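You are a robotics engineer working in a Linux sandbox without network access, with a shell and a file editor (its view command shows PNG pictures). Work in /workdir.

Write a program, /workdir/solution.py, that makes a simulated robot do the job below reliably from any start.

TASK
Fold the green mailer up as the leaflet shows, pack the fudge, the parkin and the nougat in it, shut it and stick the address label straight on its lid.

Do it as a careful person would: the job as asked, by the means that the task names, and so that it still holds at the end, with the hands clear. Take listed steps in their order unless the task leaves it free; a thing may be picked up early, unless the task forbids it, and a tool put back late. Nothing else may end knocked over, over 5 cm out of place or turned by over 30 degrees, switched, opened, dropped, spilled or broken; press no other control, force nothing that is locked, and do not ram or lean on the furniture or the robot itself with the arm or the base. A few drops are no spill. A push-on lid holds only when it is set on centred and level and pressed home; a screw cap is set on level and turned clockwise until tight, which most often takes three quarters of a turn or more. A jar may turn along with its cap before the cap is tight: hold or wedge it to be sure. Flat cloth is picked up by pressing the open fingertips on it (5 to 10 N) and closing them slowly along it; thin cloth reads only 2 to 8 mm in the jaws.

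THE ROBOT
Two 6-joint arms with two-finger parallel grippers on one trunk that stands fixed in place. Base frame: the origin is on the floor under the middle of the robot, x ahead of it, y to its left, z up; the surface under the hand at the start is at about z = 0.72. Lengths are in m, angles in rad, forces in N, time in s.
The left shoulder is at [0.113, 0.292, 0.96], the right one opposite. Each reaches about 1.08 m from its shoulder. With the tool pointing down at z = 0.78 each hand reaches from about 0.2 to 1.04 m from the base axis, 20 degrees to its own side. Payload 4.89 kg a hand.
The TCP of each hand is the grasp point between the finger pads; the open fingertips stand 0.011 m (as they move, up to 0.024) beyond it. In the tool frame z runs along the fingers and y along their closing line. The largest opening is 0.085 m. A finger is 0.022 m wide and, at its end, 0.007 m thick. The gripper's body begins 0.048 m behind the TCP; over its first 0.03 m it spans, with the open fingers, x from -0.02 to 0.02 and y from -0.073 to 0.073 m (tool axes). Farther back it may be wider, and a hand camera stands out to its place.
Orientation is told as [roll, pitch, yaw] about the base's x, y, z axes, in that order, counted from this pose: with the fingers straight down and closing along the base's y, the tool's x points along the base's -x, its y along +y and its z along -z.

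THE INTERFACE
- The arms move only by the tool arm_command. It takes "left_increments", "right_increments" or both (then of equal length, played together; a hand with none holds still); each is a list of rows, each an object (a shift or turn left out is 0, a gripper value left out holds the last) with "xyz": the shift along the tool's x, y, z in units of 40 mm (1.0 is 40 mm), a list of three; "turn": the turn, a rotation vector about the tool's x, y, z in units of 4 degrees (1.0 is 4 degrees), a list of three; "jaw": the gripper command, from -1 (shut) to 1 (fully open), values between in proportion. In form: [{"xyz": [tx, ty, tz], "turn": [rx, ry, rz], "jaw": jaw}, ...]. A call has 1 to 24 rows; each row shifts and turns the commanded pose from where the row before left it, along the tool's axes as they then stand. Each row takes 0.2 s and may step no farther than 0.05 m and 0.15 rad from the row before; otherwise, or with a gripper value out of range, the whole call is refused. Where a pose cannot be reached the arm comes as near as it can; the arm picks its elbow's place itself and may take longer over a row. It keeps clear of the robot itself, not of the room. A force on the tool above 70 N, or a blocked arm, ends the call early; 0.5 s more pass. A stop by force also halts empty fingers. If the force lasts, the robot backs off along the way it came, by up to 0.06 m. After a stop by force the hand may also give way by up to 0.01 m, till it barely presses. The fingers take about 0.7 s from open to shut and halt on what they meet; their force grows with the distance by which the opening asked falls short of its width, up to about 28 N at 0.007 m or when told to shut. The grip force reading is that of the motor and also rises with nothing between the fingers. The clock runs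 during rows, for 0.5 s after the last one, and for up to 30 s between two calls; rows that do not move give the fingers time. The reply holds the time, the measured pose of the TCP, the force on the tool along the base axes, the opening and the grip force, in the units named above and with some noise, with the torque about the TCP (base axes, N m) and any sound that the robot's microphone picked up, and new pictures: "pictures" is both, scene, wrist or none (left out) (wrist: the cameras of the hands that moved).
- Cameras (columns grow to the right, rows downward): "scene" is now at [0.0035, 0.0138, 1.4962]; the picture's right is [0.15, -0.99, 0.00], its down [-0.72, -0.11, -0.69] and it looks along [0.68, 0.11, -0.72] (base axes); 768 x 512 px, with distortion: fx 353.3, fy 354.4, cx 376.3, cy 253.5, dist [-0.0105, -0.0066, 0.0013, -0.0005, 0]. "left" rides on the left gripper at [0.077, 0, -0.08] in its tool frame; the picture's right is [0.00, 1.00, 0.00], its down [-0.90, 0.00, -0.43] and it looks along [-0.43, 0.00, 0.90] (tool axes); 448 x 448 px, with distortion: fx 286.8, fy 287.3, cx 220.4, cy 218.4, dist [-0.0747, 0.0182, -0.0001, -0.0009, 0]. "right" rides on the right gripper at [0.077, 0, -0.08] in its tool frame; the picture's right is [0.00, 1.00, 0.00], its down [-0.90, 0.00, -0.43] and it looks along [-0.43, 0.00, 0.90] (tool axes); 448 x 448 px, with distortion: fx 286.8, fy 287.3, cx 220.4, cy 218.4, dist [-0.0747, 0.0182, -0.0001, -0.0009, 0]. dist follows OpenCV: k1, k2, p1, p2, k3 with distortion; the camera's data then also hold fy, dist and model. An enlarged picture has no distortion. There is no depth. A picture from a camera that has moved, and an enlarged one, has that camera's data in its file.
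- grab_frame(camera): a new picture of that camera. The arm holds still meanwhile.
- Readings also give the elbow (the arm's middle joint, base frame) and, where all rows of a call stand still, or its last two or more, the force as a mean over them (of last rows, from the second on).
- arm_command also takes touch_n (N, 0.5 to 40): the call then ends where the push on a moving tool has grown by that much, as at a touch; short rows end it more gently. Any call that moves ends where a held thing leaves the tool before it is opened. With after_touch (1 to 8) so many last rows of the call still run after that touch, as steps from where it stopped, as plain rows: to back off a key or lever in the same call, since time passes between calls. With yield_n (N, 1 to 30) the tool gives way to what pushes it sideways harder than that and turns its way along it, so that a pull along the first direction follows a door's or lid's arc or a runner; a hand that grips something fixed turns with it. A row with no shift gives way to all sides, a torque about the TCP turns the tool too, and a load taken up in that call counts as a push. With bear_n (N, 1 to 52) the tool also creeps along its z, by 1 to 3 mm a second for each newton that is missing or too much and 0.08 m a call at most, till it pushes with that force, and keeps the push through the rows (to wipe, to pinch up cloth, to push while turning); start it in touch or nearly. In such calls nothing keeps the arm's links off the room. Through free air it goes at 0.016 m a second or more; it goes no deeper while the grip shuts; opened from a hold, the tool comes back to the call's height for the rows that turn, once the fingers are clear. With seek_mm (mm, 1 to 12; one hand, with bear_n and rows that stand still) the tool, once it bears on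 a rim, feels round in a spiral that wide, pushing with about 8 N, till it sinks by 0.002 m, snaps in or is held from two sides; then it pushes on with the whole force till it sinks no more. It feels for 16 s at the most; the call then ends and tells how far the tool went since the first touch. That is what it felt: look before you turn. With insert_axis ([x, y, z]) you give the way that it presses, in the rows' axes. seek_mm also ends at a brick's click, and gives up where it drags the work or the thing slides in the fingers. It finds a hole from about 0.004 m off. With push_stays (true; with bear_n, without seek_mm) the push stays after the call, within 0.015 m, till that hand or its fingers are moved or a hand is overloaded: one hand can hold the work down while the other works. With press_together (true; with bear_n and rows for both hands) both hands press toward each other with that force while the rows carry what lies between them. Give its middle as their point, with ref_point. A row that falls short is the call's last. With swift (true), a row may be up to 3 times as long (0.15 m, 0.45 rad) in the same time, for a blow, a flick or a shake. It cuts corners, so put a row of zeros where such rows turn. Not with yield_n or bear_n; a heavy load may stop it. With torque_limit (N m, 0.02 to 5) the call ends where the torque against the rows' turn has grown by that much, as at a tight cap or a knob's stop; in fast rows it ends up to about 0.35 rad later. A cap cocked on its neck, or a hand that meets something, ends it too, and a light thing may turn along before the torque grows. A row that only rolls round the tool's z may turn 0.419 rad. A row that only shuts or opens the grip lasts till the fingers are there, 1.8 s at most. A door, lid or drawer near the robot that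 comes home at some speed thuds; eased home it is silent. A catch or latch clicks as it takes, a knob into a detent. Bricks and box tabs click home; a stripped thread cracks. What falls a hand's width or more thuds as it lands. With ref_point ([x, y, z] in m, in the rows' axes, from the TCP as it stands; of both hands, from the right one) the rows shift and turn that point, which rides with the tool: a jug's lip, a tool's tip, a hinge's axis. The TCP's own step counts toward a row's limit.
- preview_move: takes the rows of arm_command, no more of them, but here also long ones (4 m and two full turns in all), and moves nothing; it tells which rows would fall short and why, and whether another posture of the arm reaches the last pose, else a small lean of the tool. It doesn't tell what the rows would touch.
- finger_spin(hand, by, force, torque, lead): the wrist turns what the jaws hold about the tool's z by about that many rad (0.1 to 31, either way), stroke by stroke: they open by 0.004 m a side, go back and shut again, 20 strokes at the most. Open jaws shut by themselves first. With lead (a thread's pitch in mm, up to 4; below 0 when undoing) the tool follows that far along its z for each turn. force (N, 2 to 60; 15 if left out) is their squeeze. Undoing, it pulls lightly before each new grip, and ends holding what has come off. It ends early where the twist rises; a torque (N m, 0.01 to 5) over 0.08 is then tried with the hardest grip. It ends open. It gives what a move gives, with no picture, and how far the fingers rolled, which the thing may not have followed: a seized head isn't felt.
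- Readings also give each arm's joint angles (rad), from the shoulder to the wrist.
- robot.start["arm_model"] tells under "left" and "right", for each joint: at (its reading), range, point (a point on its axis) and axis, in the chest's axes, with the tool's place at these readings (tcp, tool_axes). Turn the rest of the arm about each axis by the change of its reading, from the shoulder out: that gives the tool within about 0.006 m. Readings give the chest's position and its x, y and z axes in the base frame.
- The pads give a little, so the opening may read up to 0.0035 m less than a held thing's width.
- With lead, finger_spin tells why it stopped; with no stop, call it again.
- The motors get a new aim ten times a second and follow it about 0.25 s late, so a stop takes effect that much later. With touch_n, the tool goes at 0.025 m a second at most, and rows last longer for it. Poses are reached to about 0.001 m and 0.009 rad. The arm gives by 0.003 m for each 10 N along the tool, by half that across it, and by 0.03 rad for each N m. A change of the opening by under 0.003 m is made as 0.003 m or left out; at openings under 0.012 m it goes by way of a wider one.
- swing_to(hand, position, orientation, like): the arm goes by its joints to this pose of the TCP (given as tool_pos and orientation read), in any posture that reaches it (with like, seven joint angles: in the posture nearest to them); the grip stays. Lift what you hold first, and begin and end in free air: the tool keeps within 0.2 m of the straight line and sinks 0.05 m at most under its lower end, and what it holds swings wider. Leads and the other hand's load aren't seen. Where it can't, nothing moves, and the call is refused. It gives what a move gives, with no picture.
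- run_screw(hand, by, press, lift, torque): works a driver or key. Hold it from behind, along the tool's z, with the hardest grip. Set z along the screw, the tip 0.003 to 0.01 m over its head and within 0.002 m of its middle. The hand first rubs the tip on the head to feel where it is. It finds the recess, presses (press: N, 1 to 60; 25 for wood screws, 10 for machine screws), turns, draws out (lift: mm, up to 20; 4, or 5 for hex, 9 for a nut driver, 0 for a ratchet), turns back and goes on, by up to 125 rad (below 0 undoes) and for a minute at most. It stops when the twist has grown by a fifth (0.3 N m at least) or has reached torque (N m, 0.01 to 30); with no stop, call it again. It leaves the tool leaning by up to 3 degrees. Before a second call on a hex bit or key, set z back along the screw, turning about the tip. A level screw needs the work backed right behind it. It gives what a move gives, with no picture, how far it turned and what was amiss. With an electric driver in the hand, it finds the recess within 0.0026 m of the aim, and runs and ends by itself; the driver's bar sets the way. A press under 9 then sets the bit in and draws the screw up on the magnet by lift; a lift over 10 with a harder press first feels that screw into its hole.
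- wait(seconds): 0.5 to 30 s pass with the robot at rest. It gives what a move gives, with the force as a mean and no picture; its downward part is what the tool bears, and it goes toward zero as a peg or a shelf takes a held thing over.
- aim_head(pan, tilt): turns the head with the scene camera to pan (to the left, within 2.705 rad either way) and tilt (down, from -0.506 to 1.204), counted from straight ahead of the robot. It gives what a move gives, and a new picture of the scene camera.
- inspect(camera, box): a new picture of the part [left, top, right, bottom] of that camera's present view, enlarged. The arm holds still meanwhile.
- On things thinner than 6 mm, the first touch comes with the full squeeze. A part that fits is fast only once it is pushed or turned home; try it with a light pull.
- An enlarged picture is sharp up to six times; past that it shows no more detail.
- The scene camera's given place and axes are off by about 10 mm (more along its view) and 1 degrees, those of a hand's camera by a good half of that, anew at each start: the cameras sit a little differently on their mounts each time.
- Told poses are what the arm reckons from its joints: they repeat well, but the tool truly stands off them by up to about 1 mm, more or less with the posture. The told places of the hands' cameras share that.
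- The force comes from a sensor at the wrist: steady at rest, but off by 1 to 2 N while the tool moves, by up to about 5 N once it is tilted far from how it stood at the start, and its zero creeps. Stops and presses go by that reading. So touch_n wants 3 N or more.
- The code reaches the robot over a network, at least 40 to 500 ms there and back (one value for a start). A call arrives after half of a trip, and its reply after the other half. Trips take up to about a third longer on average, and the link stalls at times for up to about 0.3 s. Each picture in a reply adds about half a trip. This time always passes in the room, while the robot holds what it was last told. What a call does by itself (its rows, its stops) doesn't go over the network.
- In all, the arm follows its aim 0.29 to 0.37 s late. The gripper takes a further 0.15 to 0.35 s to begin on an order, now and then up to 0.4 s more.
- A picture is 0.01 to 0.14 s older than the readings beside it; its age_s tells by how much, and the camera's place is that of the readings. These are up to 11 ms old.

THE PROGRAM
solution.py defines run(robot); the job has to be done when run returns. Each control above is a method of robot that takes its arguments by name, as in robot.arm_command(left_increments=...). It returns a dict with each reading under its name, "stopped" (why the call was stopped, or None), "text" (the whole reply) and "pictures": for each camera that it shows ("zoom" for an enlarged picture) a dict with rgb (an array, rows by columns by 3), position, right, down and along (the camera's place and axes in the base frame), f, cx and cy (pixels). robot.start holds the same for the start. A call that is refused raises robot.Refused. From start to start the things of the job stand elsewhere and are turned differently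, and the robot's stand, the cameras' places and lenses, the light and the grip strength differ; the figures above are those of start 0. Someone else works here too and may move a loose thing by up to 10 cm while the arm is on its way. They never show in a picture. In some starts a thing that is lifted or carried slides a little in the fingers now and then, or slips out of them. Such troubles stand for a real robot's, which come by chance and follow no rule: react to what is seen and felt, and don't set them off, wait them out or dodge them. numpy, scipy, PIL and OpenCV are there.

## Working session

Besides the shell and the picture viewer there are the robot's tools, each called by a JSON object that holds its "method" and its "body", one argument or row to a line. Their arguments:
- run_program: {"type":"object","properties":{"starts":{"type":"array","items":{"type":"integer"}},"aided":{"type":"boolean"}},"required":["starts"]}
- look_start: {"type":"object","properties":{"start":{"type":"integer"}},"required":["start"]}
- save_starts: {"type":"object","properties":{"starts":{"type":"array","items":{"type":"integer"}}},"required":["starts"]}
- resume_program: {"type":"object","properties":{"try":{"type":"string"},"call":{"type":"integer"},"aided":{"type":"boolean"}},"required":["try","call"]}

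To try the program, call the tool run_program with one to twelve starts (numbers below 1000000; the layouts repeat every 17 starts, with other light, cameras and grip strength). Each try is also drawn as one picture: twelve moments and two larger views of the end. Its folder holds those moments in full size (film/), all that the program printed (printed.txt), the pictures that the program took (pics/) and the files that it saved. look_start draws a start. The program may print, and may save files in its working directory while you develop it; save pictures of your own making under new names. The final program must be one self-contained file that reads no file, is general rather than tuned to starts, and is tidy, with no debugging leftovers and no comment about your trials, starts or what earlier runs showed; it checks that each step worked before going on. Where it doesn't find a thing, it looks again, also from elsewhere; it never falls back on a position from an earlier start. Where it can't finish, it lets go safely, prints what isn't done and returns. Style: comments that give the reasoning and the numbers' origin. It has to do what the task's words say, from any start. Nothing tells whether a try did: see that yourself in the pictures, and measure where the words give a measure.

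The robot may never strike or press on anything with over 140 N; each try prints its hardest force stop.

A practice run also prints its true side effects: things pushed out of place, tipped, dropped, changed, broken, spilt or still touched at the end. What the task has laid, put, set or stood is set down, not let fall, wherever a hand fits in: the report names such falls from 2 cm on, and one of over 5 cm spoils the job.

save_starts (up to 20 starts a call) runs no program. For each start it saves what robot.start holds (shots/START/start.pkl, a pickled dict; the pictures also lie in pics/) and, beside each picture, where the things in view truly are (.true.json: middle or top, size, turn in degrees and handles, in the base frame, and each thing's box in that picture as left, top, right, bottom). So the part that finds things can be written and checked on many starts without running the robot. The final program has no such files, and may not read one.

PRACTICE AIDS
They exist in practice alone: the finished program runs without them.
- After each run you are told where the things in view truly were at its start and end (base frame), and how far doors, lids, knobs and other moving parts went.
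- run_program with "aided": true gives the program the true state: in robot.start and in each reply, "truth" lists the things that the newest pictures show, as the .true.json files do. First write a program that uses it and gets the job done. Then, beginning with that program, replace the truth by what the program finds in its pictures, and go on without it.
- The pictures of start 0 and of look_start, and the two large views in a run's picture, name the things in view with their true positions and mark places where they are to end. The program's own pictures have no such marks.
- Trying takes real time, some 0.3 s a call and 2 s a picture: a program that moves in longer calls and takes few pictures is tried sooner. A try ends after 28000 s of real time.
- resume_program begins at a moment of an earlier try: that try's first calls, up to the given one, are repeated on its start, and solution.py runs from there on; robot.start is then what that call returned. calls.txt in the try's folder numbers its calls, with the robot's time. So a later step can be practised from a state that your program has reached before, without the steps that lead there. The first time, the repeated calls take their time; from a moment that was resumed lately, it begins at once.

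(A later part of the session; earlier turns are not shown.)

```bash
cd /workdir; cat src/lid.py src/pack.py
```

```text
    # -- the lid ------------------------------------------------------------

    def pin_wall(self, hand):
        side = SIDE[hand]
        spot = self.box.at(109 * side, -25, 76)
        self.pin(hand, tip_pose(spot, self.box.yaw + 90 + 90 * side, 0, 18, self.box.yaw + 90 - 90 * side), 18)

    def fold_wing(self, hand):
        arms, side = self.arms, SIDE[hand]

        def pose(angle):
            lean, swung = (np.interp(angle, (0, 45, 90, 170), knots) for knots in ((55, 55, 45, 40), (-25, 5, 30, 60)))
            return self.against(hand + ' wing', angle, (136 * side, 178), lean, 90 - side * (90 + swung))
        self.pin_wall(OTHER[hand])
        start = pose(0).shifted(self.box.way(0, 16))
        arms.travel({hand: start.shifted(self.box.way(80 * side, 0, 20))}, CLEAR)
        arms.go(hand, start, *map(pose, steps(0, WING_BEND, 8)))
        arms.call('wait', seconds=DWELL)
        arms.go(hand, *map(pose, steps(WING_BEND, 75, 15)), pose(75).shifted(self.box.way(90 * side, -30, 30)))
        arms.let_up(OTHER[hand])

    def crease_tuck(self):
        """Take the tuck from beyond its free edge and bend it toward the front."""
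        arms, now = self.arms, self.folds.get('tuck', 0)

        def grip(tuck, opening=0.):
            point = self.box.to_world(placed('tuck', {**self.folds, 'tuck': tuck}, vec(30, 302, 0)))
            lean = self.folds['back'] + self.folds['lid'] + tuck - 90
            return tip_pose(point, self.box.yaw + 180, 0, lean, self.box.yaw - 90).jaws(opening)

        def beyond(pose):
            return pose.shifted(-60 * pose.axes[:, 2])
        self.pin_wall('left')
        arms.travel({'right': beyond(grip(now, OPEN))}, TABLE + 300)
        arms.go('right', grip(now, OPEN))
        arms.jaws('right', 0)
        arms.go('right', *map(grip, steps(now, TUCK_BEND, 5)))
        arms.call('wait', seconds=5)
        arms.go('right', *map(grip, steps(TUCK_BEND, 50, 5)))
        arms.jaws('right', 50)
        arms.go('right', beyond(arms.aim['right']))
        arms.let_up('left')
        self.see_lid()

    def astride(self, lid, tuck, gap=0.):
        """Open fingers astride the tuck's crease, one tip on the lid, one on the tuck."""
        folds = {**self.folds, 'lid': lid, 'tuck': tuck}
        rear, rear_normal = self.face('lid', folds, 30, 232)
        front, front_normal = self.face('tuck', folds, 30, 301)
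        span = rear + gap * rear_normal - front - gap * front_normal
        lean = np.degrees(np.arcsin(span[2] / np.linalg.norm(span)))
        return tip_pose(front + gap * front_normal + span / 2, self.box.yaw + 180, np.linalg.norm(span), lean, self.box.yaw - 90)

    def on_lid(self, lid, lean, opening):
        """The rear fingertip's inner edge on the lid."""
        point, _ = self.face('lid', {**self.folds, 'lid': lid}, 30, 232)
        across = cos(lean) * self.box.way(0, -1) - sin(lean) * UP
        return tip_pose(point + opening / 2 * across, self.box.yaw + 180, opening, lean, self.box.yaw - 90)

    def shut_lid(self):
        """One finger brings the lid down while the other curls the tuck in, until its edge
        is behind the front wall: at 112 degrees it passes it by 8 mm, and at 114 it would
        meet the wings.  Then the first finger alone presses the lid home."""
        arms = self.arms
        self.pin_wall('left')
        start = self.astride(self.folds['lid'] + 4, self.folds['tuck'], 6)
        arms.travel({'right': start.shifted(-40 * start.axes[:, 2] + 15 * UP)}, TABLE + 300)
        arms.go('right', start)
        for lid, tuck in ((5, 50), (12, 65), (20, 80), (30, 95), (40, 106), (50, 112), (58, 112), (64, 111), (70, 106)):
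            if lid > self.folds['lid']:
                arms.insist('right', self.astride(lid, tuck), step=5, swing=3)
        for lid, lean, opening in ((70, 35, 56), (72, 15, 56), (75, -5, 56), (78, -15, 50), (80, -15, 0), (84, -8, 0), (92, 0, 0)):
            arms.insist('right', self.on_lid(lid, lean, opening), step=4, swing=4)
        arms.call('wait', seconds=DWELL)
        arms.go('right', arms.aim['right'].at_height(CLEAR), step=10)
        arms.let_up('left')
        self.see_lid()

    def see_lid(self):
        """From the head, the bent tuck is seen edge on, and a lid that stands ajar has the
        outline of a shut one.  So a hand looks from the side, with its camera nearly level."""
        self.park()
        self.arms.travel({'left': tip_pose(self.box.at(-200, 0, 210), self.box.yaw, OPEN, 55, self.box.yaw + 180)}, TABLE + 210)
        covered = coverage(self.eyes.grab('left'))
        states = [{**self.folds, 'lid': lid, 'tuck': tuck} for lid in range(90, -4, -3) for tuck in range(102, -1, -6)]
        self.folds = max(states, key=partial(covered, self.box))
        if self.folds['lid'] > SHUT:
            self.folds['tuck'] = 90     # it is hidden behind the front wall


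# ---------------------------------------------------------------------------
# The sweets and the label, and the job as a whole
# ---------------------------------------------------------------------------

# Sweets are carried just over the others, and lifted over the wall only at the last.
LOW, OVER_WALL = TABLE + 30, TABLE + 90
LANE = 265.                 # this far left of the mailer's middle, gripper and camera pass the lid's wing
LID_TOP = 75.
LABEL_SHIFT = 18.           # the leaflet shows the label this far right of the lid's middle
# The hand comes to the label 32 degrees from level; any flatter, and the forearm
# would meet the table.
LABEL_DIP = 32.


def sweet_grip(sweet, name, yaw):
    """The left hand's grip: tips 3 mm up, and 12 mm off the middle toward the camera,
    so that the gripper's body stays clear of the open lid."""
    return tip_pose(sweet.origin + 3 * UP - 12 * level(yaw), yaw, SWEETS[name][1])


def label_grip(label, flip, back=15., opening=0.):
    """The right hand's grip on the label's near right corner, or drawn back from it."""
    tip = label.at(36, -15.3 - back * cos(LABEL_DIP), back * sin(LABEL_DIP))
    return tip_pose(tip, label.yaw + flip, 0, 90 - LABEL_DIP, label.yaw - 90).jaws(opening)


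def peeled(label, flip):
    """That grip with the label's right third curled up.  Peeled from its side like this
    it comes off with no force, whereas a straight pull tips the feeder."""
    return label_grip(label, flip).turned(label.at(LABEL[0] / 6, 0), label.way(0, -14))


class Job(Folder):
    def __init__(self, robot):
        super().__init__(robot)
        self.goal = None        # where the mailer is folded
        self.packed = []

    # -- the sweets ---------------------------------------------------------

    def find_sweet(self, name):
        """Each patch of its colour is looked at enlarged, and else by the left hand from above."""
        for view in self.overviews():
            guesses = patches(view, wrapper_mask(view, name), TABLE + SWEET_HEIGHT / 2)
            closer = chain((self.eyes.zoom(guess[None], 90) for guess in guesses),
                           (self.look_down('left', guess) for guess in guesses))
            for guess, close in zip([*guesses, *guesses], closer):
                sweet = find_sweet(close, name, self.floor_at(guess))
                if sweet:
                    return sweet
        raise Failed(f'the {name} is not to be seen')

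    def floor_at(self, point):
        """The height of what a sweet lies on at this point."""
        x, y, _ = abs(self.box.to_local(point))
        if x < 35 and y < 45:
            return TABLE + CARD + SWEET_HEIGHT * len(self.packed)
        return TABLE + CARD * (x < HALF_LENGTH and y < HALF_DEPTH)

    def can_grip(self, name, sweet):
        grip = sweet_grip(sweet, name, wrist_yaw('left', sweet.origin, sweet.yaw, 180)).jaws(SWEETS[name][1] + 18)
        return min(clearance('left', grip.shifted(z * UP), self.box, self.folds) for z in (0, 60, 120)) > 0

    def draw_out(self, name, sweet):
        """Slide a sweet that can't be gripped where it lies: toward the middle of the mailer
        if it has fallen into it, and else toward the free table on its left."""
        if self.floor_at(sweet.origin) > TABLE:
            by = (self.box.origin - sweet.origin) * (1, 1, 0)
        else:
            self.park()
            room = Room(self.eyes.grab('scene'), self.box, [sweet])
            by = room.free_shift(sweet_points(sweet, name), self.goal.at(-380, 100) - sweet.origin, room.to_anything)
        self.slide('left', sweet.origin + SWEET_HEIGHT * UP, by, 8)

    def pick(self, name, sweet):
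        """Grip a sweet across its width and lift it a little."""
        arms, width = self.arms, SWEETS[name][1]
        for _ in range(ATTEMPTS):
            if not self.can_grip(name, sweet):
                self.draw_out(name, sweet)
                raise Missed('it had to be drawn out')
            yaw = wrist_yaw('left', sweet.origin, sweet.yaw, 180)
            arms.travel({'left': sweet_grip(sweet, name, yaw).jaws(OPEN).at_height(CLEAR)}, CLEAR)
            before, sweet = sweet, find_sweet(self.eyes.grab('left'), name, sweet.origin[2])
            if sweet is None:
                raise Missed('it is no longer there')
            if np.linalg.norm(sweet.origin - before.origin) < 15:
                break
        grip = sweet_grip(sweet, name, yaw + wrap(sweet.yaw - yaw, 180))
        arms.go('left', grip.jaws(width + 18).shifted(40 * UP))
        self.come_down('left', grip.jaws(width + 18))
        arms.jaws('left', width - 5)
        if abs(arms.opening('left') - width + 1) > 3 or arms.go('left', arms.aim['left'].shifted(12 * UP), step=10):
            arms.jaws('left', width + 18)
            raise Missed('the grip did not take')

    def carry(self, name, *poses):
        arms, width = self.arms, SWEETS[name][1]
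        if arms.go('left', *[pose.jaws(width - 5) for pose in poses], step=25, swing=6) or arms.opening('left') < width - 4:
            raise Missed('it slipped from the fingers')

    def set_down(self, name, pose, *by_way_of):
        self.carry(name, *by_way_of, pose.shifted(8 * UP))
        self.arms.feel('left', -11 * UP, 3, 1)
        self.arms.jaws('left', SWEETS[name][1] + 12)
        self.arms.go('left', self.arms.aim['left'].shifted(30 * UP))

    def move_aside(self, name, sweet, way):
        """Lay a sweet on a free spot of the table, left of the goal and off the blank's way."""
        self.park()
        room = Room(self.eyes.grab('scene'), self.box, [sweet])
        spots = self.goal.to_world(list(product(range(-330, -700, -20), range(-80, 320, 20), [0])))
        free = np.minimum(room.at(spots, room.to_anything), room.at(spots, room.to_blank([self.goal, *way])) - 15)
        spot = spots[np.argmax(np.minimum(free, 90) - np.linalg.norm(spots - sweet.origin, axis=1) / 20 - 99 * (spots[:, 0] > 830))]
        self.pick(name, sweet)
        put = sweet_grip(Frame(spot, 0), name, wrist_yaw('left', spot, self.arms.aim['left'].yaw, 180))
        self.carry(name, self.arms.aim['left'].at_height(LOW), put.at_height(LOW))
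        self.set_down(name, put)

    def lay_ready(self, name):
        """Make sure that a sweet lies where the hands that fold pass it, and where the lid
        will neither hide it nor bar the way to it."""
        for _ in range(ATTEMPTS + 2):
            sweet = self.find_sweet(name)
            x, y, _ = self.goal.to_local(sweet_points(sweet, name)).T
            if self.goal.to_local(sweet.origin)[0] < -LANE and ((x < -300) | (y > 110)).all():
                return
            try:
                self.move_aside(name, sweet, [])
            except Missed:
                self.withdraw()
        raise Failed(f'the {name} is in the way')

    def pack(self, name):
        """The sweets are stacked in the middle, where neither the wings nor the tuck meet them."""
        arms = self.arms
        for _ in range(ATTEMPTS + 2):
            try:
                self.put_back()
                self.pick(name, self.find_sweet(name))
                if abs(self.box.to_local(arms.aim['left'].tip)[0]) > HALF_LENGTH:
                    self.bring_beside(name)
                place = Frame(self.box.at(0, 4, CARD + SWEET_HEIGHT * len(self.packed)), self.box.yaw + 90)
                put = sweet_grip(place, name, place.yaw)
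                put = put.shifted(-self.slid(name) * level(place.yaw))
                self.set_down(name, put, arms.aim['left'].at_height(OVER_WALL), put.at_height(OVER_WALL))
                arms.go('left', put.at_height(OVER_WALL).jaws(OPEN), put.at_height(CLEAR).shifted(self.box.way(0, -14)).jaws(OPEN))
                sweet = find_sweet(self.eyes.grab('left'), name, place.origin[2])
                arms.go('left', arms.aim['left'].shifted(self.box.way(-LANE, -20)))
                if sweet and (abs(place.to_local(sweet.origin)[:2]) < (9, 15)).all() and abs(wrap(sweet.yaw - place.yaw, 180)) < 10:
                    self.packed.append(name)
                    return
            except Missed:
                self.withdraw()
                self.see()
        raise Failed(f'the {name} is not in the mailer')

    def bring_beside(self, name):
        """Carry the sweet round the lid's wing to the left wall, and see that the mailer is still there."""
        low = self.arms.aim['left'].at_height(LOW)
        x, y, _ = self.box.to_local(low.tip)
        self.carry(name, low, low.shifted(self.box.way(min(0, -LANE - x), 0)), tip_pose(self.box.at(-LANE, 10, LOW - TABLE), self.box.yaw + 90))
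        try:
            self.check()
        except Missed:
            self.set_down(name, self.arms.aim['left'].at_height(TABLE + 3))
            raise
        self.carry(name, tip_pose(self.box.at(-200, -8, LOW - TABLE), self.box.yaw + 90))

    def slid(self, name):
        """How far the sweet has slid lengthwise between the fingers."""
        pose = self.arms.aim['left']
        held = find_sweet(self.eyes.grab('left'), name, pose.tip[2] - 3)
        return np.clip((held.origin - pose.tip) @ level(pose.yaw) - 12, -20, 20) if held else 0.

    # -- the label ----------------------------------------------------------

    def find_label(self):
        for view in self.overviews():
            for guess in patches(view, label_mask(view), FEEDER_TOP):
                label = find_label(self.eyes.zoom(guess[None], 90))
                if label:
                    return label
        raise Failed('the label is not to be seen')

    def peel_label(self, place):
        """Take the label off the feeder; returns the grip's flip."""
        arms, label = self.arms, self.find_label()
        flip = next((flip for flip in (180, 0) if reaches('right', peeled(label, flip), *[
            label_grip(at, flip, back).shifted(z * UP) for at in (label, place) for back in (15, 55) for z in (0, 80)])), None)
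        if flip is None:
            raise Failed('the label is out of reach')
        for _ in range(ATTEMPTS):
            arms.travel({'right': label_grip(label, flip, 70, OPEN).shifted(70 * UP)}, TABLE + 200)
            before, label = label, find_label(self.eyes.grab('right'))
            if label is None:
                raise Missed('it is no longer there')
            if gap_between(label, before) < 15:
                break
        arms.go('right', label_grip(label, flip, 55, 50))
        arms.settle('right')
        self.come_down('right', label_grip(label, flip, 15, 50))
        arms.jaws('right', 0)
        grip, slack = arms.aim['right'], arms.force('right')
        if arms.opening('right') > 0.15:
            arms.insist('right', peeled(label, flip), swing=2)
            arms.insist('right', peeled(label, flip).shifted(6 * UP), step=1)
            if (slack - arms.force('right'))[2] < 6:
                arms.insist('right', grip.shifted(30 * UP), step=8, swing=4)
                arms.insist('right', grip.shifted(80 * UP), step=20)
                return flip
            arms.insist('right', grip, swing=2)
        arms.jaws('right', 50)
        arms.go('right', label_grip(label, flip, 70, 50))
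        raise Missed('it did not come off')

    def lay_label(self, place, flip):
        """The label sticks where it first lies flat, so it is lowered just once.  Until
        then only its far edge slides on the lid, and it can be put straight."""
        arms = self.arms
        arms.insist('right', label_grip(place, flip).shifted(80 * UP), step=20, swing=4)
        arms.settle('right')
        aim = place
        for _ in range(ATTEMPTS):
            arms.insist('right', label_grip(aim, flip).shifted(20 * UP), step=5, swing=2)
            label = hanging_label(self.eyes.zoom(place.origin[None], 110), place)
            if label is None or gap_between(label, place) < 6:
                break
            aim = Frame(place.to_world(label.to_local(aim.origin)), aim.yaw + wrap(place.yaw - label.yaw))
        arms.insist('right', label_grip(aim, flip), step=5)
        arms.travel({'left': tip_pose(place.at(-8, 18, 25), place.yaw, 0, 20, place.yaw + 180)}, CLEAR)
        arms.go('left', arms.aim['left'].shifted(-15 * UP))
        arms.press('left', 6)
        arms.jaws('right', 12)
        arms.insist('right', label_grip(aim, flip, 55, 12), step=5)
        arms.let_up('left')
        self.park('right')
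        for x, y in product((-33, 0, 33), (31, 0, -31)):
            arms.go('left', tip_pose(place.at(x, y, 6), place.yaw + 90))
            arms.feel('left', -14 * UP, 6)
            arms.go('left', arms.aim['left'].at_height(place.origin[2] + 8))

    def stick_label(self):
        for _ in range(ATTEMPTS):
            place = Frame(self.box.at(LABEL_SHIFT, 0, LID_TOP), self.box.yaw)
            try:
                flip = self.peel_label(place)
                break
            except Missed:
                self.withdraw()
                self.see()
        else:
            raise Failed('the label does not come off the feeder')
        self.lay_label(place, flip)
        view = self.see()
        label = find_label(view, place.origin[2])
        if label is None or gap_between(label, place) > 12:
            raise Failed('the label is not straight on the lid')

    # -- the job ------------------------------------------------------------

    def workplace(self):
        """Where the mailer is folded: square in front of the robot, or as far left as it
        takes to give the right hand room beside the feeder.  It is then turned so that
        the right hand still reaches the tuck, and set so that the table is under its flaps."""
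        room = Room(self.eyes.grab('scene'), self.box)
        beside = np.array(list(product(range(100, 320, 10), range(-100, 200, 10), [0])))
        goals = [Frame(vec(max(480, room.front + 80 + 0.8 * y), y, TABLE), SQUARE - y / 6) for y in range(0, 151, 10)]
        return max(goals, key=lambda goal: min(room.at(goal.to_world(beside), room.to_things).min(), 20))

    def make_room(self):
        """Clear the workplace and the way to it of sweets, and bring the front wall within
        reach.  Returns the plan for sliding the mailer there."""
        for _ in range(3 * ATTEMPTS):
            sweets = {name: self.find_sweet(name) for name in SWEETS}
            self.park()
            room = Room(self.eyes.grab('scene'), self.box, sweets.values())
            plan = plan_drag(self.box, room.ways(self.box, self.goal))
            way = [Frame(self.box.at(0, -40), self.box.yaw), *(plan[0] if plan else next(room.ways(self.box, self.goal)))]
            swept = room.to_blank(way)
            hindering = [name for name in SWEETS if room.at(sweet_points(sweets[name], name), swept).min() < 10]
            try:
                if hindering:
                    self.move_aside(hindering[0], sweets[hindering[0]], way)
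                elif 'front' not in self.folds and plan_front(self.box)[0] < 10:
                    middle = self.box.at(*MIDDLE)
                    by = room.free_shift(self.box.to_world(RIM[RIM_CUT]), self.goal.at(*MIDDLE) - middle, room.to_things)
                    self.slide(HANDS[int(middle[1] < 0)], middle + CARD * UP, by, 20)
                else:
                    return plan
            except Missed:
                self.withdraw()
            self.see()
        raise Failed('there is no room to fold the mailer')

    def put_back(self):
        """Slide the mailer back to its place if someone has moved it."""
        if gap_between(self.box, self.goal) > 35:
            self.drag(plan_drag(self.box, [[self.goal]], -60))      # beside the sweets
            self.see()

    def work(self, step, done, trouble, **expected):
        self.achieve(lambda: (self.put_back(), step()), done, trouble, **expected)

    def find_mailer(self):
        self.calibrate()
        self.goal = self.workplace()

    def front_wall(self):
        self.achieve(lambda: (self.make_room(), self.raise_front()), lambda: self.folds['front'] > 72,
                     'the front wall does not stay up', front=82)

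    def square_up(self):
        self.achieve(lambda: self.drag(self.make_room()), lambda: gap_between(self.box, self.goal) < 15,
                     'the mailer does not follow the hand')
        for name in SWEETS:
            self.lay_ready(name)

    def back_wall(self):
        self.work(self.raise_back, lambda: self.folds['back'] > 68, 'the back wall does not stay up', back=80, lid=0)

    def ears(self, hand):
        ears = {f'{hand} {wall} ear': 85 for wall in ('front', 'back')}
        self.work(partial(self.fold_ears, hand), lambda: min(self.folds[name] for name in ears) > 72,
                  'an ear does not stay in', **ears)

    def side_wall(self, hand):
        self.work(partial(self.fold_side, hand), lambda: hand in self.locked, 'a side wall does not lock')

    def wing(self, hand):
        self.work(partial(self.fold_wing, hand), lambda: self.folds[hand + ' wing'] > 88, 'a wing does not stay in',
                  **{hand + ' wing': 97})

    def tuck(self):
        self.work(self.crease_tuck, lambda: self.folds.get('tuck', 0) > 32, 'the tuck does not stay bent')

    def lid(self):
        self.work(self.shut_lid, lambda: self.folds['lid'] > SHUT, 'the lid does not stay shut')

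    def steps(self):
        return [('finding the mailer', self.find_mailer),
                ('the front wall', self.front_wall),
                ('turning the mailer', self.square_up),
                ('the back wall', self.back_wall),
                *[(f'the {hand} ears', partial(self.ears, hand)) for hand in HANDS],
                *[(f'the {hand} side', partial(self.side_wall, hand)) for hand in HANDS[::-1]],
                *[(f'packing the {name}', partial(self.pack, name)) for name in SWEETS],
                *[(f'the {hand} wing', partial(self.wing, hand)) for hand in HANDS],
                ('the tuck', self.tuck),
                ('shutting the lid', self.lid),
                ('the label', self.stick_label)]
```

```bash
cd /workdir; cat src/dev.py; cat sum.sh lg.sh; sh lg.sh 055_28 100 135 'fw|bw'
```

```text
# ======================= dev only =======================
import pickle,os,sys,traceback
np.set_printoptions(suppress=True,linewidth=200)
def log(*a):
    with open('log.txt','a') as f: print(*a,file=f)
def short(n): return n.replace('green mailer ','').replace('green ','')
def truth(g): return {short(t['name']):t for t in g.reading.get('truth',[])}
def tframe(t): return Frame(vec(t['centre'][0]*1000,t['centre'][1]*1000,720),t['yaw'])
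def where():
    f=sys._getframe(2); names=[]
    while f:
        n=f.f_code.co_name
        if not n.startswith(('_','<')) and n not in('call','move','go','run','achieve','wrapped'): names.append(n)
        f=f.f_back
        if n=='run': break
    return '<'.join(names[:3])
_call=Arms.call
JOB=[None]
def _c(s,name,**k):
    s.n=getattr(s,'n',0)+1
    r=_call(s,name,**k)
    s.known={**getattr(s,'known',{}),**truth(s)}
    for l in r['text'].split('\n'):
        if name not in('inspect','grab_frame') and l and not l.startswith(('t:','left_','right_','chest','head','truth','left joints','right joints')) and 'changed by as much' not in l: log(f'   [{s.n}]>',l[:250])
    if name in('inspect','grab_frame'):
        cam=k['camera']; pic=r['pictures']['zoom' if name=='inspect' else cam]
        os.makedirs('snaps',exist_ok=True); j=JOB[0]
        pickle.dump({'pic':pic,'camera':cam,'truth':dict(s.known),'errors':dict(j.eyes.errors),'wood':j.eyes.woods.get(cam),'box':j.box and (j.box.origin,j.box.yaw),'folds':dict(j.folds),'t':s.reading['t']},open(f'snaps/{s.n:03d}_{where().replace("<","-")}_{cam}.pkl','wb'))
    return r
Arms.call=_c
def state(g,b):
    T=truth(g); o=' '.join(f"{''.join(w[0] for w in n.split())}={t['now']:.0f}" for n,t in sorted(T.items()) if 'now' in t and abs(t['now'])>1.5)
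    if 'mailer' in T and b: o+=f" box={np.round(b.to_local(vec(*T['mailer']['centre'])*1000))},{T['mailer']['yaw']-b.yaw:.1f},{T['mailer']['tilt']}"
    return o
_play=Arms._play
def _p(g,part,options):
    r=_play(g,part,options); b=JOB[0].box or Frame(vec(0,0,720),0); B=turn(b.yaw*UP)
    o=f'[{g.n} {g.reading["t"]:.0f}s] {where()}{" STOP" if r else ""}'
    for h in part:
        m=g.measured(h); o+=f' |{h[0]} {np.round(b.to_local(m.tip),1)} e={np.round((m.tcp-g.aim[h].tcp)@B,1)} F={np.round(g.force(h)@B,1)} o={g.opening(h):.1f}'
    log(' '.join((o+' '+state(g,JOB[0].box)).split())); return r
Arms._play=_p
def traced(owner,name,show):
    f=getattr(owner,name) if owner else globals()[name]
    def wrapped(*a,**k):
        try: r=f(*a,**k)
        except (Missed,Failed) as e: log(f'!! {name}: {type(e).__name__} {e}'); raise
        log(f'** [{JOB[0].arms.n}] {name}:',show(r,*a)); return r
    if owner: setattr(owner,name,wrapped)
    else: globals()[name]=wrapped
def fr(f): return f and f'{f.origin.round(1)} {f.yaw:.1f}'
def vs(f,n):
    t=JOB[0].arms.known.get(n)
    return fr(f), f and t and f'true-found {(vec(*t["centre"])*1000-f.origin).round(1)} {wrap(t["yaw"]-f.yaw,180):.1f} tilt {t["tilt"]}'
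def seen(j): return vs(j.box,'mailer'),{''.join(w[0] for w in n.split()):round(float(a)) for n,a in j.folds.items()},state(j.arms,None)
traced(Bench,'see',lambda v,j:(round(Outline(v,j.box,j.folds).agreement(),2),seen(j)))
traced(Bench,'check',lambda v,j:vs(j.box,'mailer'))
traced(Bench,'calibrate',lambda v,j:(vs(j.box,'mailer'),{c:e.round(2) for c,e in j.eyes.errors.items()}))
traced(None,'find_sweet',lambda f,v,n,*z:(n,v.camera,vs(f,n)))
traced(None,'find_label',lambda f,v,*z:(v.camera,vs(f,'address label')))
traced(None,'hanging_label',lambda f,v,p:f and (p.to_local(f.origin).round(1),round(f.yaw-p.yaw,1)))
traced(None,'plan_front',lambda p,b:p[:4])
traced(Job,'see_lid',lambda v,j:seen(j))
traced(Job,'workplace',lambda f,j:fr(f))
for _n in('pry','pick','carry','peel_label','drag','slid','draw_out','slide'): traced(Job,_n,lambda r,*a:r if isinstance(r,(int,float)) else '')
_init=Missed.__init__
def _i(s,*a): log('!! Missed:',*a); _init(s,*a)
Missed.__init__=_i
KEEP=('box','folds','locked','packed','goal')
def flat(x):
    if isinstance(x,(Frame,Pose,View)): return ('@obj',type(x).__name__,flat(x.__dict__))
    if isinstance(x,dict): return {k:flat(v) for k,v in x.items()}
    return x
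def unflat(x):
    if isinstance(x,tuple) and len(x)==3 and isinstance(x[0],str) and x[0]=='@obj':
        o=object.__new__(globals()[x[1]]); o.__dict__.update(unflat(x[2])); return o
    if isinstance(x,dict): return {k:unflat(v) for k,v in x.items()}
    return x
def save(job,k):
    g=job.arms; g.call('wait',seconds=0.5)
    eyes={a:v for a,v in job.eyes.__dict__.items() if a!='arms'}; sc=eyes['scene']=unflat(flat(eyes['scene']))
    for a in('red','blue','light','green','screened'): sc.__dict__.pop(a,0)
    state=flat({'job':{a:getattr(job,a) for a in KEEP if hasattr(job,a)},'eyes':eyes,'aim':g.aim,'stage':k,'n':g.n,'known':g.known})
    pickle.dump({'t':g.reading['t'],'pos':g.reading['left_tool_pos'],'state':state},open(f'stage_{k:02d}_call{g.n}.pkl','wb'))
def run(robot):
    if robot.start['t']>1: Eyes.__init__=lambda s,a:setattr(s,'arms',a)
    job=JOB[0]=Job(robot); g=job.arms; g.n=0; g.known=truth(g); first=0; base=0
    if robot.start['t']>1:
        import glob
        for p in sorted(glob.glob('/workdir/runs/*/stage_*.pkl'),reverse=True):
            d=pickle.load(open(p,'rb'))
            if abs(d['t']-robot.start['t'])<1e-3 and np.allclose(d['pos'],robot.start['left_tool_pos'],atol=3e-4): break
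        else: raise SystemExit('no saved stage')
        d=unflat(d['state']); job.__dict__.update(d['job']); job.eyes.__dict__.update(d['eyes']); g.aim=d['aim']; first=d['stage']; g.n=d['n']; g.known=d['known']
        log('resumed',p)
    try:
        for k,(name,step) in list(enumerate(job.steps()))[first:LAST]:
            if k>first: save(job,k)
            log(f'===== {k} {name} (call {g.n}, {g.reading["t"]:.0f}s)'); step()
        save(job,k+1); log('===== DONE',g.n,g.reading['t'])
    except Exception as e:
        log('===== FAILED',traceback.format_exc()[-700:]); print('FAILED',repr(e))
# sum.sh RUN -> one summary per start
for d in runs/$1_*; do echo "== $d $(grep '=====' $d/log.txt | tail -n 1 | cut -c1-40) | $(grep '^!! Missed\|Failed:' $d/log.txt | sed 's/!! Missed: //' | sort | uniq -c | tr -s ' ' | tr '\n' ';') minagree $(grep '\] see:' $d/log.txt | grep -o 'float32([0-9.]*' | cut -c9- | sort | head -n 1) $(grep -o 'the hardest at [0-9]* N' $d/log.txt | tail -n 1) $(grep 'hanging_label' $d/log.txt | sed 's/.*label: //; s/array//; s/np.float64//' | tr -s ' ' | tr '\n' ' ')"; done
# lg.sh RUN_START from to  -> log lines of these calls
python3 - "$@" <<'P'
import sys,re
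d,a,b=sys.argv[1],int(sys.argv[2]),int(sys.argv[3]); keep=sys.argv[4] if len(sys.argv)>4 else ''
r,s=d.split('_'); n=0
for l in open(f'/workdir/runs/{r}_start{s}/log.txt'):
    m=re.search(r'\[(\d+)[ \]]',l[:12]) or re.search(r'call (\d+)',l)
    if m: n=int(m.group(1))
    if a<=n<=b and 'travel<park' not in l:
        l=re.sub(r" (\w{1,3})=-?\d+(?=[ \n])",lambda m:m.group(0) if re.fullmatch(keep,m.group(1)) else '',l) if not l.startswith('**') else l
        print(l.rstrip().replace('. ',' ').replace('.]',']').replace('np.float64','')[:330 if l.startswith('**') else 200])
P
[101 205s] set_wall<raise_back<work |r [ -9.8 167 85.6] e=[ 0.1 -0.7 0.9] F=[ 0.2 -1 -0.1] o=56.0 bw=80 box=[1 0 2],-0.3,0
[102 208s] raise_back<work<back_wall |r [320.7 169.9 130.8] e=[ 0.6 -0.2 0.8] F=[-0.3 0.1 0.4] o=0.0 bw=80 fw=83 box=[1 0 2],-0.3,0
[103 209s] insist<let_up<raise_back |l [-148.1 -22.4 27.5] e=[ 0.9 -0.3 -0.7] F=[ 0.2 -0.2 -1.1] o=0.0 bw=80 fw=83 box=[0 0 1],-0.3,0
** [105] see: (np.float32(0.87), (('[478    0.5 720 ] -90.1', 'true-found [1  0.5 1 ] 0.1 tilt 0'), {'f': 102, 'b': 78, 'l': 3}, ''))
===== 4 the left ears (call 106, 216s)
[107 219s] travel<onto_mailer<pin |r [ 43.8 -1.1 101.9] e=[-1.1 1 1.9] F=[0.8 0.2 1 ] o=0.0 bw=80 fw=83 box=[-0 1 1],0.1,0
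** [108] check: ('[477.9   0.7 720 ] -90.1', 'true-found [1.1 0.3 1 ] 0.1 tilt 0')
[109 225s] come_down<onto_mailer<pin |r [43.9 -1.8 15.4] e=[-1.1 0.2 2.8] F=[0.8 0.1 0.3] o=0.0 bw=80 fw=83 box=[-0 1 1],0.1,0
[110 227s] feel<press<pin STOP |r [43.9 -1.5 4.4] e=[-1.1 0.5 -0 ] F=[0.1 0.8 0.9] o=0.0 bw=80 fw=83 box=[-0 1 1],0.1,0
[111 228s] press<pin<pin_base |r [44 -1.6 3.5] e=[-1.2 0.4 11.6] F=[ 3.3 -6.8 31 ] o=0.0 bw=80 fw=83 box=[-0 1 1],0.1,0
[112 229s] hold_down<press<pin |r [44 -1.5 3.5] e=[-1.2 0.5 11.6] F=[ 3.2 -6.4 30.4] o=0.0 bw=80 fw=83 box=[-0 1 1],0.1,0
** [113] check: ('[477.9   0.6 720 ] -90.1', 'true-found [1.1 0.4 1 ] 0.1 tilt 0')
[114 233s] travel<fold_ears<work |l [-203.9 -84.7 72.1] e=[ 0.2 0 -0.1] F=[-0.3 -0 -0.3] o=0.0 bw=80 fw=83 box=[-0 1 1],0.1,0
   [115]> stops so far: 1, the hardest at 70 N
   [115]> stopped in row 17 (right hand): the force on the tool passed its limit at 70 N (the readings are from after the stop); the commanded pose is now the measured one
[115 237s] fold_ears<work<ears STOP |l [-113.5 -15.9 21.5] e=[0 0 0] F=[-1.5 -1.2 0.1] o=0.0 bw=78 fw=91 box=[10 11 1],-4.9,0
   [116]> stops so far: 1, the hardest at 70 N
   [117]> stops so far: 1, the hardest at 70 N
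[117 248s] fold_ears<work<ears |l [-214.9 -23 87.3] e=[ 0.7 -0.7 0.2] F=[-0.2 -0.1 -0.7] o=0.0 bw=77 fw=84 box=[27 11 1],-1.9,0
   [118]> stops so far: 1, the hardest at 70 N
[118 251s] travel<fold_ears<work |l [-204.2 94.6 68 ] e=[-0.1 -0.3 0.8] F=[ 1.2 0.3 -0.8] o=0.0 bw=77 fw=84 box=[27 11 1],-1.9,0
   [119]> stops so far: 1, the hardest at 70 N
[119 256s] fold_ears<work<ears |l [-70.4 35.2 30.4] e=[-0.6 0.1 -1.2] F=[-0.3 0.3 -0.7] o=0.0 bw=77 fw=84 box=[27 11 1],-1.9,0
   [120]> stops so far: 1, the hardest at 70 N
   [121]> stops so far: 1, the hardest at 70 N
[121 267s] fold_ears<work<ears |l [-214.6 31.7 102.7] e=[ 0.5 -0.3 0.4] F=[ 0.5 1 -1.7] o=0.0 bw=77 fw=84 box=[27 11 1],-1.9,0
   [122]> stops so far: 1, the hardest at 70 N
[122 268s] insist<let_up<fold_ears |r [46.6 2.3 35.1] e=[ 1.2 3.9 11.2] F=[ 0.4 0.4 -0.5] o=0.0 bw=77 fw=84 box=[27 11 1],-1.9,0
   [123]> stops so far: 1, the hardest at 70 N
** [124] see: (np.float32(0.99), (('[488.3 -26.4 720 ] -92.3', 'true-found [0.7 0.4 1 ] 0.3 tilt 0'), {'f': 84, 'b': 75, 'l': 2, 'lfe': 54, 'lbe': 0}, ''))
   [125]> stops so far: 1, the hardest at 70 N
[125 277s] travel<onto_mailer<pin |r [ 44.9 -2 100.1] e=[-0.1 0 0.1] F=[0.7 0.8 0.4] o=0.0 bw=77 fw=84 box=[-0 1 1],0.3,0
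** [126] check: ('[488.5 -26.2 720 ] -92.3', 'true-found [0.5 0.2 1 ] 0.3 tilt 0')
   [127]> stops so far: 1, the hardest at 70 N
[127 282s] come_down<onto_mailer<pin |r [45.3 -2.3 12.1] e=[ 0.2 -0.1 -0.5] F=[ 0.5 -0.2 0.5] o=0.0 bw=77 fw=84 box=[-0 1 1],0.3,0
   [128]> stops so far: 1, the hardest at 70 N
[128 284s] feel<press<pin STOP |r [45.5 -2.1 4.3] e=[ 0.3 0.2 -0 ] F=[0.7 0.9 0.7] o=0.0 bw=77 fw=84 box=[-0 1 1],0.3,0
   [129]> stops so far: 1, the hardest at 70 N
[129 285s] press<pin<pin_base |r [45.3 -2.2 3.6] e=[-0 -0.1 11.8] F=[ 2.8 -6.1 29.9] o=0.0 bw=77 fw=84 box=[-0 1 1],0.3,0
   [130]> stops so far: 1, the hardest at 70 N
[130 286s] hold_down<press<pin |r [45.3 -2.2 3.6] e=[ 0.1 -0.1 11.8] F=[ 0.4 -6.2 30.6] o=0.0 bw=77 fw=84 box=[-0 1 1],0.3,0
** [131] check: ('[488.3 -26.3 720 ] -92.4', 'true-found [0.7 0.3 1 ] 0.4 tilt 0')
   [132]> stops so far: 1, the hardest at 70 N
[132 289s] travel<fold_ears<work |l [-203.9 -93.1 69.3] e=[ 0.1 -0.3 0.4] F=[-0.3 -0 -1.1] o=0.0 bw=77 fw=84 box=[-0 1 1],0.4,0
   [133]> stops so far: 1, the hardest at 70 N
[133 295s] fold_ears<work<ears |l [-69.4 -31.9 29.3] e=[ 0.6 -0.1 0.4] F=[-0.6 -0.3 -0.5] o=0.0 bw=77 fw=79 box=[-0 1 1],0.4,0
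   [134]> stops so far: 1, the hardest at 70 N
   [135]> stops so far: 1, the hardest at 70 N
[135 307s] fold_ears<work<ears |l [-215 -29.2 99.1] e=[ 0.7 0.2 -0.1] F=[ 0.2 0 -0.4] o=0.0 bw=77 fw=78 box=[-0 1 1],0.4,0
```

```bash
cd /workdir; cat src/model.py src/things.py
```

```text
# ---------------------------------------------------------------------------
# The mailer.  Its frame lies on the table under the middle of the base, with x
# to its right and y toward the lid.  The sizes are those of the flat blank.
# ---------------------------------------------------------------------------

TABLE = 720.
CARD = 2.6                  # thickness; the creases hinge half way through it
HALF_LENGTH, HALF_DEPTH = 103.2, 64.
WALL = 73.
LID, TUCK = 124.7, 66.3
MIDDLE = vec(0, 60, 0)      # of the smallest circle round the blank
SQUARE = -90.               # the mailer's yaw with its front toward the robot


def _panels():
    """name: (the panel it hangs on, its outline).  An outline begins at one end of
    the crease and ends at the other, and runs counter-clockwise."""
    def whole(half):
        return half + [(-x, y) for x, y in half[::-1]]

    panels = {
        'base': (None, whole([(103.2, -64), (103.2, 64)])),
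        'front': ('base', whole([(-100, -64), (-100, -136.8), (-12, -136.8), (-7, -128.5)])),
        'back': ('base', whole([(100, 64), (100, 137)])),
        'lid': ('back', whole([(92, 137), (92, 261.7)])),
        'tuck': ('lid', whole([(87, 261.7), (87, 310), (82, 322), (69, 328.3)]))}
    on_the_right = {
        'outer': ('base', [(103.2, -64), (176.3, -64), (176.3, 64), (103.2, 64)]),
        'top': ('outer', [(176.3, -61), (183, -61), (183, 61), (176.3, 61)]),
        'inner': ('top', [(183, -60.7), (255.2, -57.8), (255.2, 57.8), (183, 60.7)]),
        'front ear': ('front', [(100, -135), (135, -132.3), (160, -120), (160, -66.5), (100, -66.5)]),
        'back ear': ('back', [(100, 66.5), (160, 66.5), (160, 120), (135, 132.3), (100, 135)]),
        'wing': ('lid', [(92, 140), (109, 143.7), (128, 156.5), (156, 191.5), (156, 232.3), (92, 255)])}
    for name, (parent, outline) in on_the_right.items():
        for side in HANDS:
            points = [(SIDE[side] * x, y) for x, y in outline][::SIDE[side]]
            panels[f'{side} {name}'] = (f'{side} {parent}' if parent in on_the_right else parent, points)
    return {name: (parent, np.c_[outline, np.zeros(len(outline))]) for name, (parent, outline) in panels.items()}


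PANELS = _panels()


def panel_frames(folds):
    """name: the rotation and shift that take a panel from the flat blank (z from the
    card's middle) to its place in the mailer, with the creases folded by these angles."""
    frames = {}
    for name, (parent, outline) in PANELS.items():
        rotation, shift = frames.get(parent, (np.eye(3), CARD / 2 * UP))
        if folds.get(name):
            fold = turn(folds[name] * unit(outline[0] - outline[-1]))
            rotation, shift = rotation @ fold, shift + rotation @ (outline[0] - fold @ outline[0])
        frames[name] = rotation, shift
    return frames


def placed(name, folds, points):
    rotation, shift = panel_frames(folds)[name]
    return points @ rotation.T + shift


def mailer_points(folds):
    """The corners of all panels."""
    return np.vstack([PANELS[name][1] @ rotation.T + shift for name, (rotation, shift) in panel_frames(folds).items()])


# ---------------------------------------------------------------------------
# The sweets, the label and the free table
# ---------------------------------------------------------------------------

SWEETS = {'fudge': (95., 52.), 'parkin': (88., 55.), 'nougat': (85., 48.)}     # length and width
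SWEET_HEIGHT = 16.
LABEL = (100., 92.)         # x along its print; y from the barcode, which overhangs the feeder, to the blue band
FEEDER_TOP = TABLE + 75


def block(length, width, *heights):
    return np.array([(x * length / 2, y * width / 2, z) for z in heights for x, y in ((1, 1), (-1, 1), (-1, -1), (1, -1))])


def fit_blocks(view, mask, corners, z):
    """Fit a block that stands at height z to each patch of the mask that has about its
    size.  Its picture is convex, so it is compared by how far it extends in each of 24
    directions.  Yields the mean misfit in mm and the frame."""
    ways = np.array([level(angle)[:2] for angle in range(0, 360, 15)]).T
    count, labels, stats, centres = cv2.connectedComponentsWithStats(mask.astype(np.uint8))
    for number in 1 + np.nonzero(stats[1:, cv2.CC_STAT_AREA] > 40)[0]:
        middle = view.on_level(centres[number][None], z + corners[:, 2].mean())[0]
        scale = view.focus / np.linalg.norm(middle - view.place()[0])
        if not 0.6 < np.hypot(*stats[number, 2:4]) / scale / np.ptp(corners[:, 0]) < 3:
            continue
        extent = (pixels_of(labels == number) @ ways).max(0) + 0.3

        def misfit(values):
            return ((view.project(Frame(vec(*values[:2], z), values[2]).to_world(corners)) @ ways).max(0) - extent) / scale
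        best = min((optimize.least_squares(misfit, (*middle[:2], yaw), loss='soft_l1', max_nfev=20) for yaw in (0, 45, 90, 135)),
                   key=lambda fit: fit.cost)
        yield abs(best.fun).mean(), Frame(vec(*best.x[:2], z), best.x[2])


def without_specks(mask):
    square = np.ones((3, 3), np.uint8)
    return cv2.morphologyEx(cv2.morphologyEx(mask.astype(np.uint8), cv2.MORPH_CLOSE, square), cv2.MORPH_OPEN, square) > 0


def wrapper_mask(view, name):
    """Thresholds about half way from the wood to each wrapper's colour.  Glare moves
    colours toward white, so the fudge is told from the wood by its hue about white."""
    red, blue = view.red, view.blue
    mask = {'fudge': (blue < 0.03) & (red > -0.33) & (red + 0.25 < 0.27 * (0.45 - blue)) & (view.light > -0.9),
            'parkin': red > 0.42,
            'nougat': (blue > 0.3) & (red + 0.5 * blue > 0.17) & (red < 0.35) & (view.light > -0.9)}[name]
    return without_specks(mask)


def label_mask(view):
    return (view.light > -0.15) & (view.blue > 0.22) & (view.red < -0.08) & (view.red > -0.55)


def patches(view, mask, z):
    """The places, at height z, of the mask's largest patches that are within the hands' range."""
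    count, _, stats, centres = cv2.connectedComponentsWithStats(mask.astype(np.uint8))
    order = [number for number in 1 + np.argsort(-stats[1:, cv2.CC_STAT_AREA]) if 25 < stats[number, cv2.CC_STAT_AREA]]
    places = view.on_level(centres[order], z)
    sizes = np.sqrt(stats[order, cv2.CC_STAT_AREA]) * np.linalg.norm(places - view.place()[0], axis=1) / view.focus
    return places[(abs(places[:, :2] - (680, 0)) < (400, 720)).all(1) & (sizes < 110)][:4]


def find_sweet(view, name, z=TABLE):
    fits = list(fit_blocks(view, wrapper_mask(view, name), block(*SWEETS[name], 0, SWEET_HEIGHT), z))
    misfit, frame = min(fits, key=lambda fit: fit[0], default=(99, None))
    return frame if misfit < 2.5 else None


def find_label(view, z=FEEDER_TOP):
    """The label is the white patch of its size with a blue band 36 mm from its middle."""
    band = np.array([(x, 36, 0) for x in range(-42, 43, 2)])

    def blueness(frame):
        return view.sample(view.blue - view.red, view.project(frame.to_world(band))).mean()
    for misfit, frame in sorted(fit_blocks(view, label_mask(view), block(*LABEL, 0), z), key=lambda fit: fit[0]):
        other, label = sorted((Frame(frame.origin, wrap(frame.yaw + half)) for half in (0, 180)), key=blueness)
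        if misfit < 2.5 and blueness(label) > blueness(other) + 0.25:
            return label
    return None


def hanging_label(view, place):
    """Where a label that hangs with its far edge on the lid, near this place, will come
    to lie.  The hand hides part of it, but not its blue band, which is 89 mm long."""
    blue = view.on_level(pixels_of(without_specks((view.blue > 0.8) & (view.red < -0.7))), place.origin[2] + 4)
    blue = place.to_local(blue[np.linalg.norm(blue - place.at(0, 33), axis=1) < 75])
    middle, sides, angle = cv2.minAreaRect(np.float32(blue[:, :2]))
    if abs(max(sides) - 89) > 5 or min(sides) > 18:
        return None
    band = Frame(place.at(*middle), place.yaw + wrap(angle, 90) - 1)
    return Frame(band.at(0, -33.3), band.yaw)


def sweet_points(sweet, name):
    """Points all over a sweet's underside."""
    return sweet.to_world(list(product(*[np.linspace(-size / 2, size / 2, 7) for size in SWEETS[name]], [0])))


class Room:
    """The table from above in cells of 5 mm: how far each is from the nearest thing.
    The sweets that are given count as loose, and have a map of their own."""
    X, Y = np.meshgrid(np.arange(100, 1300, 5.), np.arange(-900, 900, 5.), indexing='ij')
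    CELLS = np.dstack([X, Y, np.full_like(X, TABLE)])

    def __init__(self, view, box, sweets=()):
        pixels = view.project(self.CELLS)
        red, blue, light, green = (view.sample(image, pixels) for image in (view.red, view.blue, view.light, view.green))
        wood = view.inside(pixels) & (abs(red + 0.2 * blue) < 0.11) & (blue < 0.27) & (light > -1.2) & (green < 0.5)
        loose = np.zeros_like(wood)
        for sweet in sweets:    # 55 mm to its corners, and its top hides 20 mm more of the table
            loose |= (np.linalg.norm(self.CELLS - sweet.origin, axis=2) < 80) & (green < 0.5) & ~wood
        blank = self.to_blank([box]) <= 10
        flat = ~without_specks(~wood & (green < 0.5) & ~blank & ~loose)
        self.front = self.X[np.argmax(flat[:, abs(self.Y[0]) < 250].mean(1) > 0.8), 0]    # the table's near edge
        # The mailer may overhang the near edge, but not as far as the robot's trunk.
        self.to_things = self.distances(~(flat | (self.X < self.front + 20)) | (self.X < 185))
        self.to_anything = self.distances(without_specks(~wood & ~loose))
        self.to_sweets = self.distances(without_specks(loose))

    @staticmethod
    def distances(taken):
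        return 5 * ndimage.distance_transform_edt(~taken) if taken.any() else np.full(taken.shape, 1e3)

    def to_blank(self, frames):
        """The distances from all that the flat blank covers at these frames."""
        return self.distances(np.any([panel_at(frame.to_local(self.CELLS)) >= 0 for frame in frames], axis=0))

    def at(self, points, distances):
        cells = np.round((points[..., :2] - (self.X[0, 0], self.Y[0, 0])) / 5).astype(int)
        row, column = np.moveaxis(np.clip(cells, 0, np.array(self.X.shape) - 1), -1, 0)
        return distances[row, column]

    def free_shift(self, outline, aim, distances):
        """A straight shift of 120 mm, about the way of aim, on which this outline meets nothing."""
        def merit(angle):
            return min(*[self.at(outline + far * level(heading(aim) + angle), distances).min() for far in range(20, 121, 10)], 15) - abs(angle) / 10
        return 120 * level(heading(aim) + max(range(-70, 71, 10), key=merit))

    def ways(self, start, goal):
        """Ways to slide the blank from one frame to another, the roomiest first.
        A way has one stop and shares the turn among its legs."""
        first, change = vec(*start.at(*MIDDLE)[:2], start.yaw), wrap(goal.yaw - start.yaw)
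        knots = np.array([
            [first, (x, y, start.yaw + before * total), (x, y, start.yaw + after * total), (*goal.at(*MIDDLE)[:2], start.yaw + total)]
            for x in np.arange(max(400, self.front + 130), 740, 40) for y in range(-200, 300, 40)
            for before, after in ((0, 0), (0, 0.5), (0, 1), (0.25, 0.75), (0.5, 0.5), (0.5, 1), (1, 1))
            for total in (change, change - np.copysign(360, change)) if abs(total) < 230])
        places = knots[:, :-1, None] + np.linspace(0, 1, 21)[1:, None] * np.diff(knots, axis=1)[:, :, None]
        x, y = (RIM[RIM_CUT][::4] - MIDDLE).T[:2]
        px, py, yaw = np.moveaxis(places.reshape(len(knots), -1, 3, 1), 2, 0)
        rim = np.stack([px + cos(yaw) * x - sin(yaw) * y, py + sin(yaw) * x + cos(yaw) * y], -1)
        room, spare = (self.at(rim, distances).min(-1) for distances in (self.to_things, self.to_sweets))
        length = np.linalg.norm(np.diff(knots, axis=1) * (1, 1, 3), axis=2).sum(1)
        # Near its start the blank has only the room that it was given.
        merit = (np.minimum(room[:, 4:].min(1), 30) + np.minimum(room.min(1), 10) + 0.3 * np.minimum(room, 35).mean(1)
                 + 0.3 * np.minimum(spare.min(1), 30) + 0.2 * np.minimum(spare, 30).mean(1) - length / 100)
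        for best in np.argsort(-merit)[:400]:
            yield [Frame(Frame(vec(x, y, TABLE), yaw).at(*-MIDDLE), yaw) for x, y, yaw in places[best, :, 1::2].reshape(-1, 3)]


class Eyes:
    """Takes pictures and keeps what is known of each camera."""

    def __init__(self, arms):
        self.arms = arms
        self.errors = {camera: np.zeros(6) for camera in ('scene', *HANDS)}
        self.woods = {}
        start = arms.reading['pictures']
        self.scene = self.view(start['scene'], 'scene')

    def view(self, picture, camera):
        view = View(picture, camera, self.errors[camera], self.woods.get(camera))
        self.woods[camera] = view.wood
        return view

    def grab(self, camera):
        return self.view(self.arms.call('grab_frame', camera=camera)['pictures'][camera], camera)

    def zoom(self, points, margin=40.):
        """An enlarged picture of the scene camera that holds these points."""
        pixels = self.scene.project(np.vstack([points + margin * way for way in np.vstack([np.eye(3), -np.eye(3)])]))
        size = self.scene.size
        half = size * np.clip((np.ptp(pixels, axis=0) / size).max(), 0.17, 1) / 2
        middle = np.clip((pixels.min(0) + pixels.max(0)) / 2, half, size - half)
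        box = [int(round(value)) for value in (*(middle - half), *(middle + half))]
        return self.view(self.arms.call('inspect', camera='scene', box=box)['pictures']['zoom'], 'scene')
```

```bash
cd /workdir; ls runs/055_start28 runs/055_start28/film | head -60; sed -n 108,118p runs/055_start28/calls.txt | cut -c1-300; sh lg.sh 052_28 218 230 'lo|lt|li'
```

```text
runs/055_start28:
calls.txt
film
film.png
log.txt
pics
printed.txt
snaps
solution.py
stage_01_call16.pkl
stage_02_call45.pkl
stage_03_call81.pkl
stage_04_call106.pkl
stage_05_call143.pkl
stage_06_call162.pkl
stage_07_call213.pkl
stage_08_call255.pkl
stage_09_call275.pkl
stage_10_call296.pkl
stage_11_call317.pkl
stage_12_call332.pkl
stage_13_call347.pkl
stage_14_call369.pkl
stage_15_call403.pkl
stage_16_call457.pkl

runs/055_start28/film:
00_0s.png
01_34s.png
02_82s.png
03_113s.png
04_144s.png
05_245s.png
06_364s.png
07_477s.png
08_587s.png
09_655s.png
10_813s.png
11_973s.png
108 219.5 s inspect
109 224.9 s arm_command
110 227.2 s arm_command
111 228.2 s arm_command
112 229.2 s arm_command
113 229.4 s inspect
114 232.7 s arm_command
115 236.6 s arm_command
116 245.3 s wait
117 248.2 s arm_command
118 250.7 s arm_command
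   [218]> stopped in row 3 (left hand): the held thing left the tool; the commanded pose is now the measured one
[218 501s] insist<fold_side<work STOP |l [-76.7 -20 29.6] e=[0 0 0] F=[-0.4 0.5 -0.7] o=59.7 box=[-2 3 1],0.7,0
[219 502s] insist<fold_side<work |l [-76.8 -19.7 29.6] e=[-0.2 0.3 0.9] F=[-1 0.1 0.7] o=59.7 box=[-2 3 1],0.7,0
[220 504s] insist<fold_side<work |l [-83 -19.6 23.3] e=[-0.7 0.4 0.9] F=[-2.3 -1.6 2.3] o=46.4 box=[-2 3 1],0.7,0
[221 506s] insist<fold_side<work |l [-90.9 -19.6 16.9] e=[-1.5 0.4 1.3] F=[-7.8 -3.6 4.9] o=30.7 box=[-2 3 1],0.7,0
[222 508s] insist<fold_side<work |l [-92.9 -19.4 16.2] e=[1.5 0.6 3.3] F=[ 0.7 -0.3 9.6] o=26.7 box=[-2 3 1],0.7,0
[223 509s] insist<push_tabs<fold_side |l [-96.9 -19.5 16.7] e=[2.1 0.4 3.1] F=[ 4.4 -0.7 6.8] o=18.8 box=[-2 3 1],0.7,0
[224 511s] insist<fold_side<work |l [-95.7 -19.3 13 ] e=[-1 0.7 0.4] F=[-4.6 -0.6 1.9] o=21.2 box=[-2 3 1],0.7,0
[225 513s] insist<fold_side<work |l [-90.5 -19.8 14.6] e=[-1.2 0.1 -1.1] F=[-7.1 -1.2 -2.3] o=32.5 box=[-2 3 1],0.7,0
   [226]> stops so far: 1, the hardest at 70 N
   [226]> stopped in row 1 (right hand): the force on the tool passed its limit at 70 N (the readings are from after the stop); the commanded pose is now the measured one
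[226 514s] insist<fold_side<work STOP |l [-84.8 -19.8 19.3] e=[0 0 0] F=[ 0.1 -0.4 -0.5] o=46.4 box=[-1 3 1],0.7,0
   [227]> stops so far: 1, the hardest at 70 N
[227 516s] insist<fold_side<work |l [-76.9 -20.3 29.3] e=[-0.2 -0.3 0.5] F=[-0.3 -0.9 -1 ] o=60.3 box=[-1 3 1],0.7,0
   [228]> stops so far: 1, the hardest at 70 N
[228 518s] insist<fold_side<work |l [-72.7 -20.3 37.9] e=[ 0.2 -0.2 -0.4] F=[ 0 -1.2 -1.5] o=71.6 box=[1 3 1],0.7,0
   [229]> stops so far: 1, the hardest at 70 N
[229 519s] insist<fold_side<work |l [-71.6 -20.3 51.9] e=[-0.3 -0.2 -0.3] F=[-2 -0.5 -3.2] o=80.0 box=[1 3 4],0.7,2
   [230]> stops so far: 1, the hardest at 70 N
[230 520s] insist<let_up<fold_side |r [45.2 -0.9 37 ] e=[ 0.4 0.5 11.7] F=[0.9 0 0 ] o=0.0 box=[12 4 4],1.7,1
```

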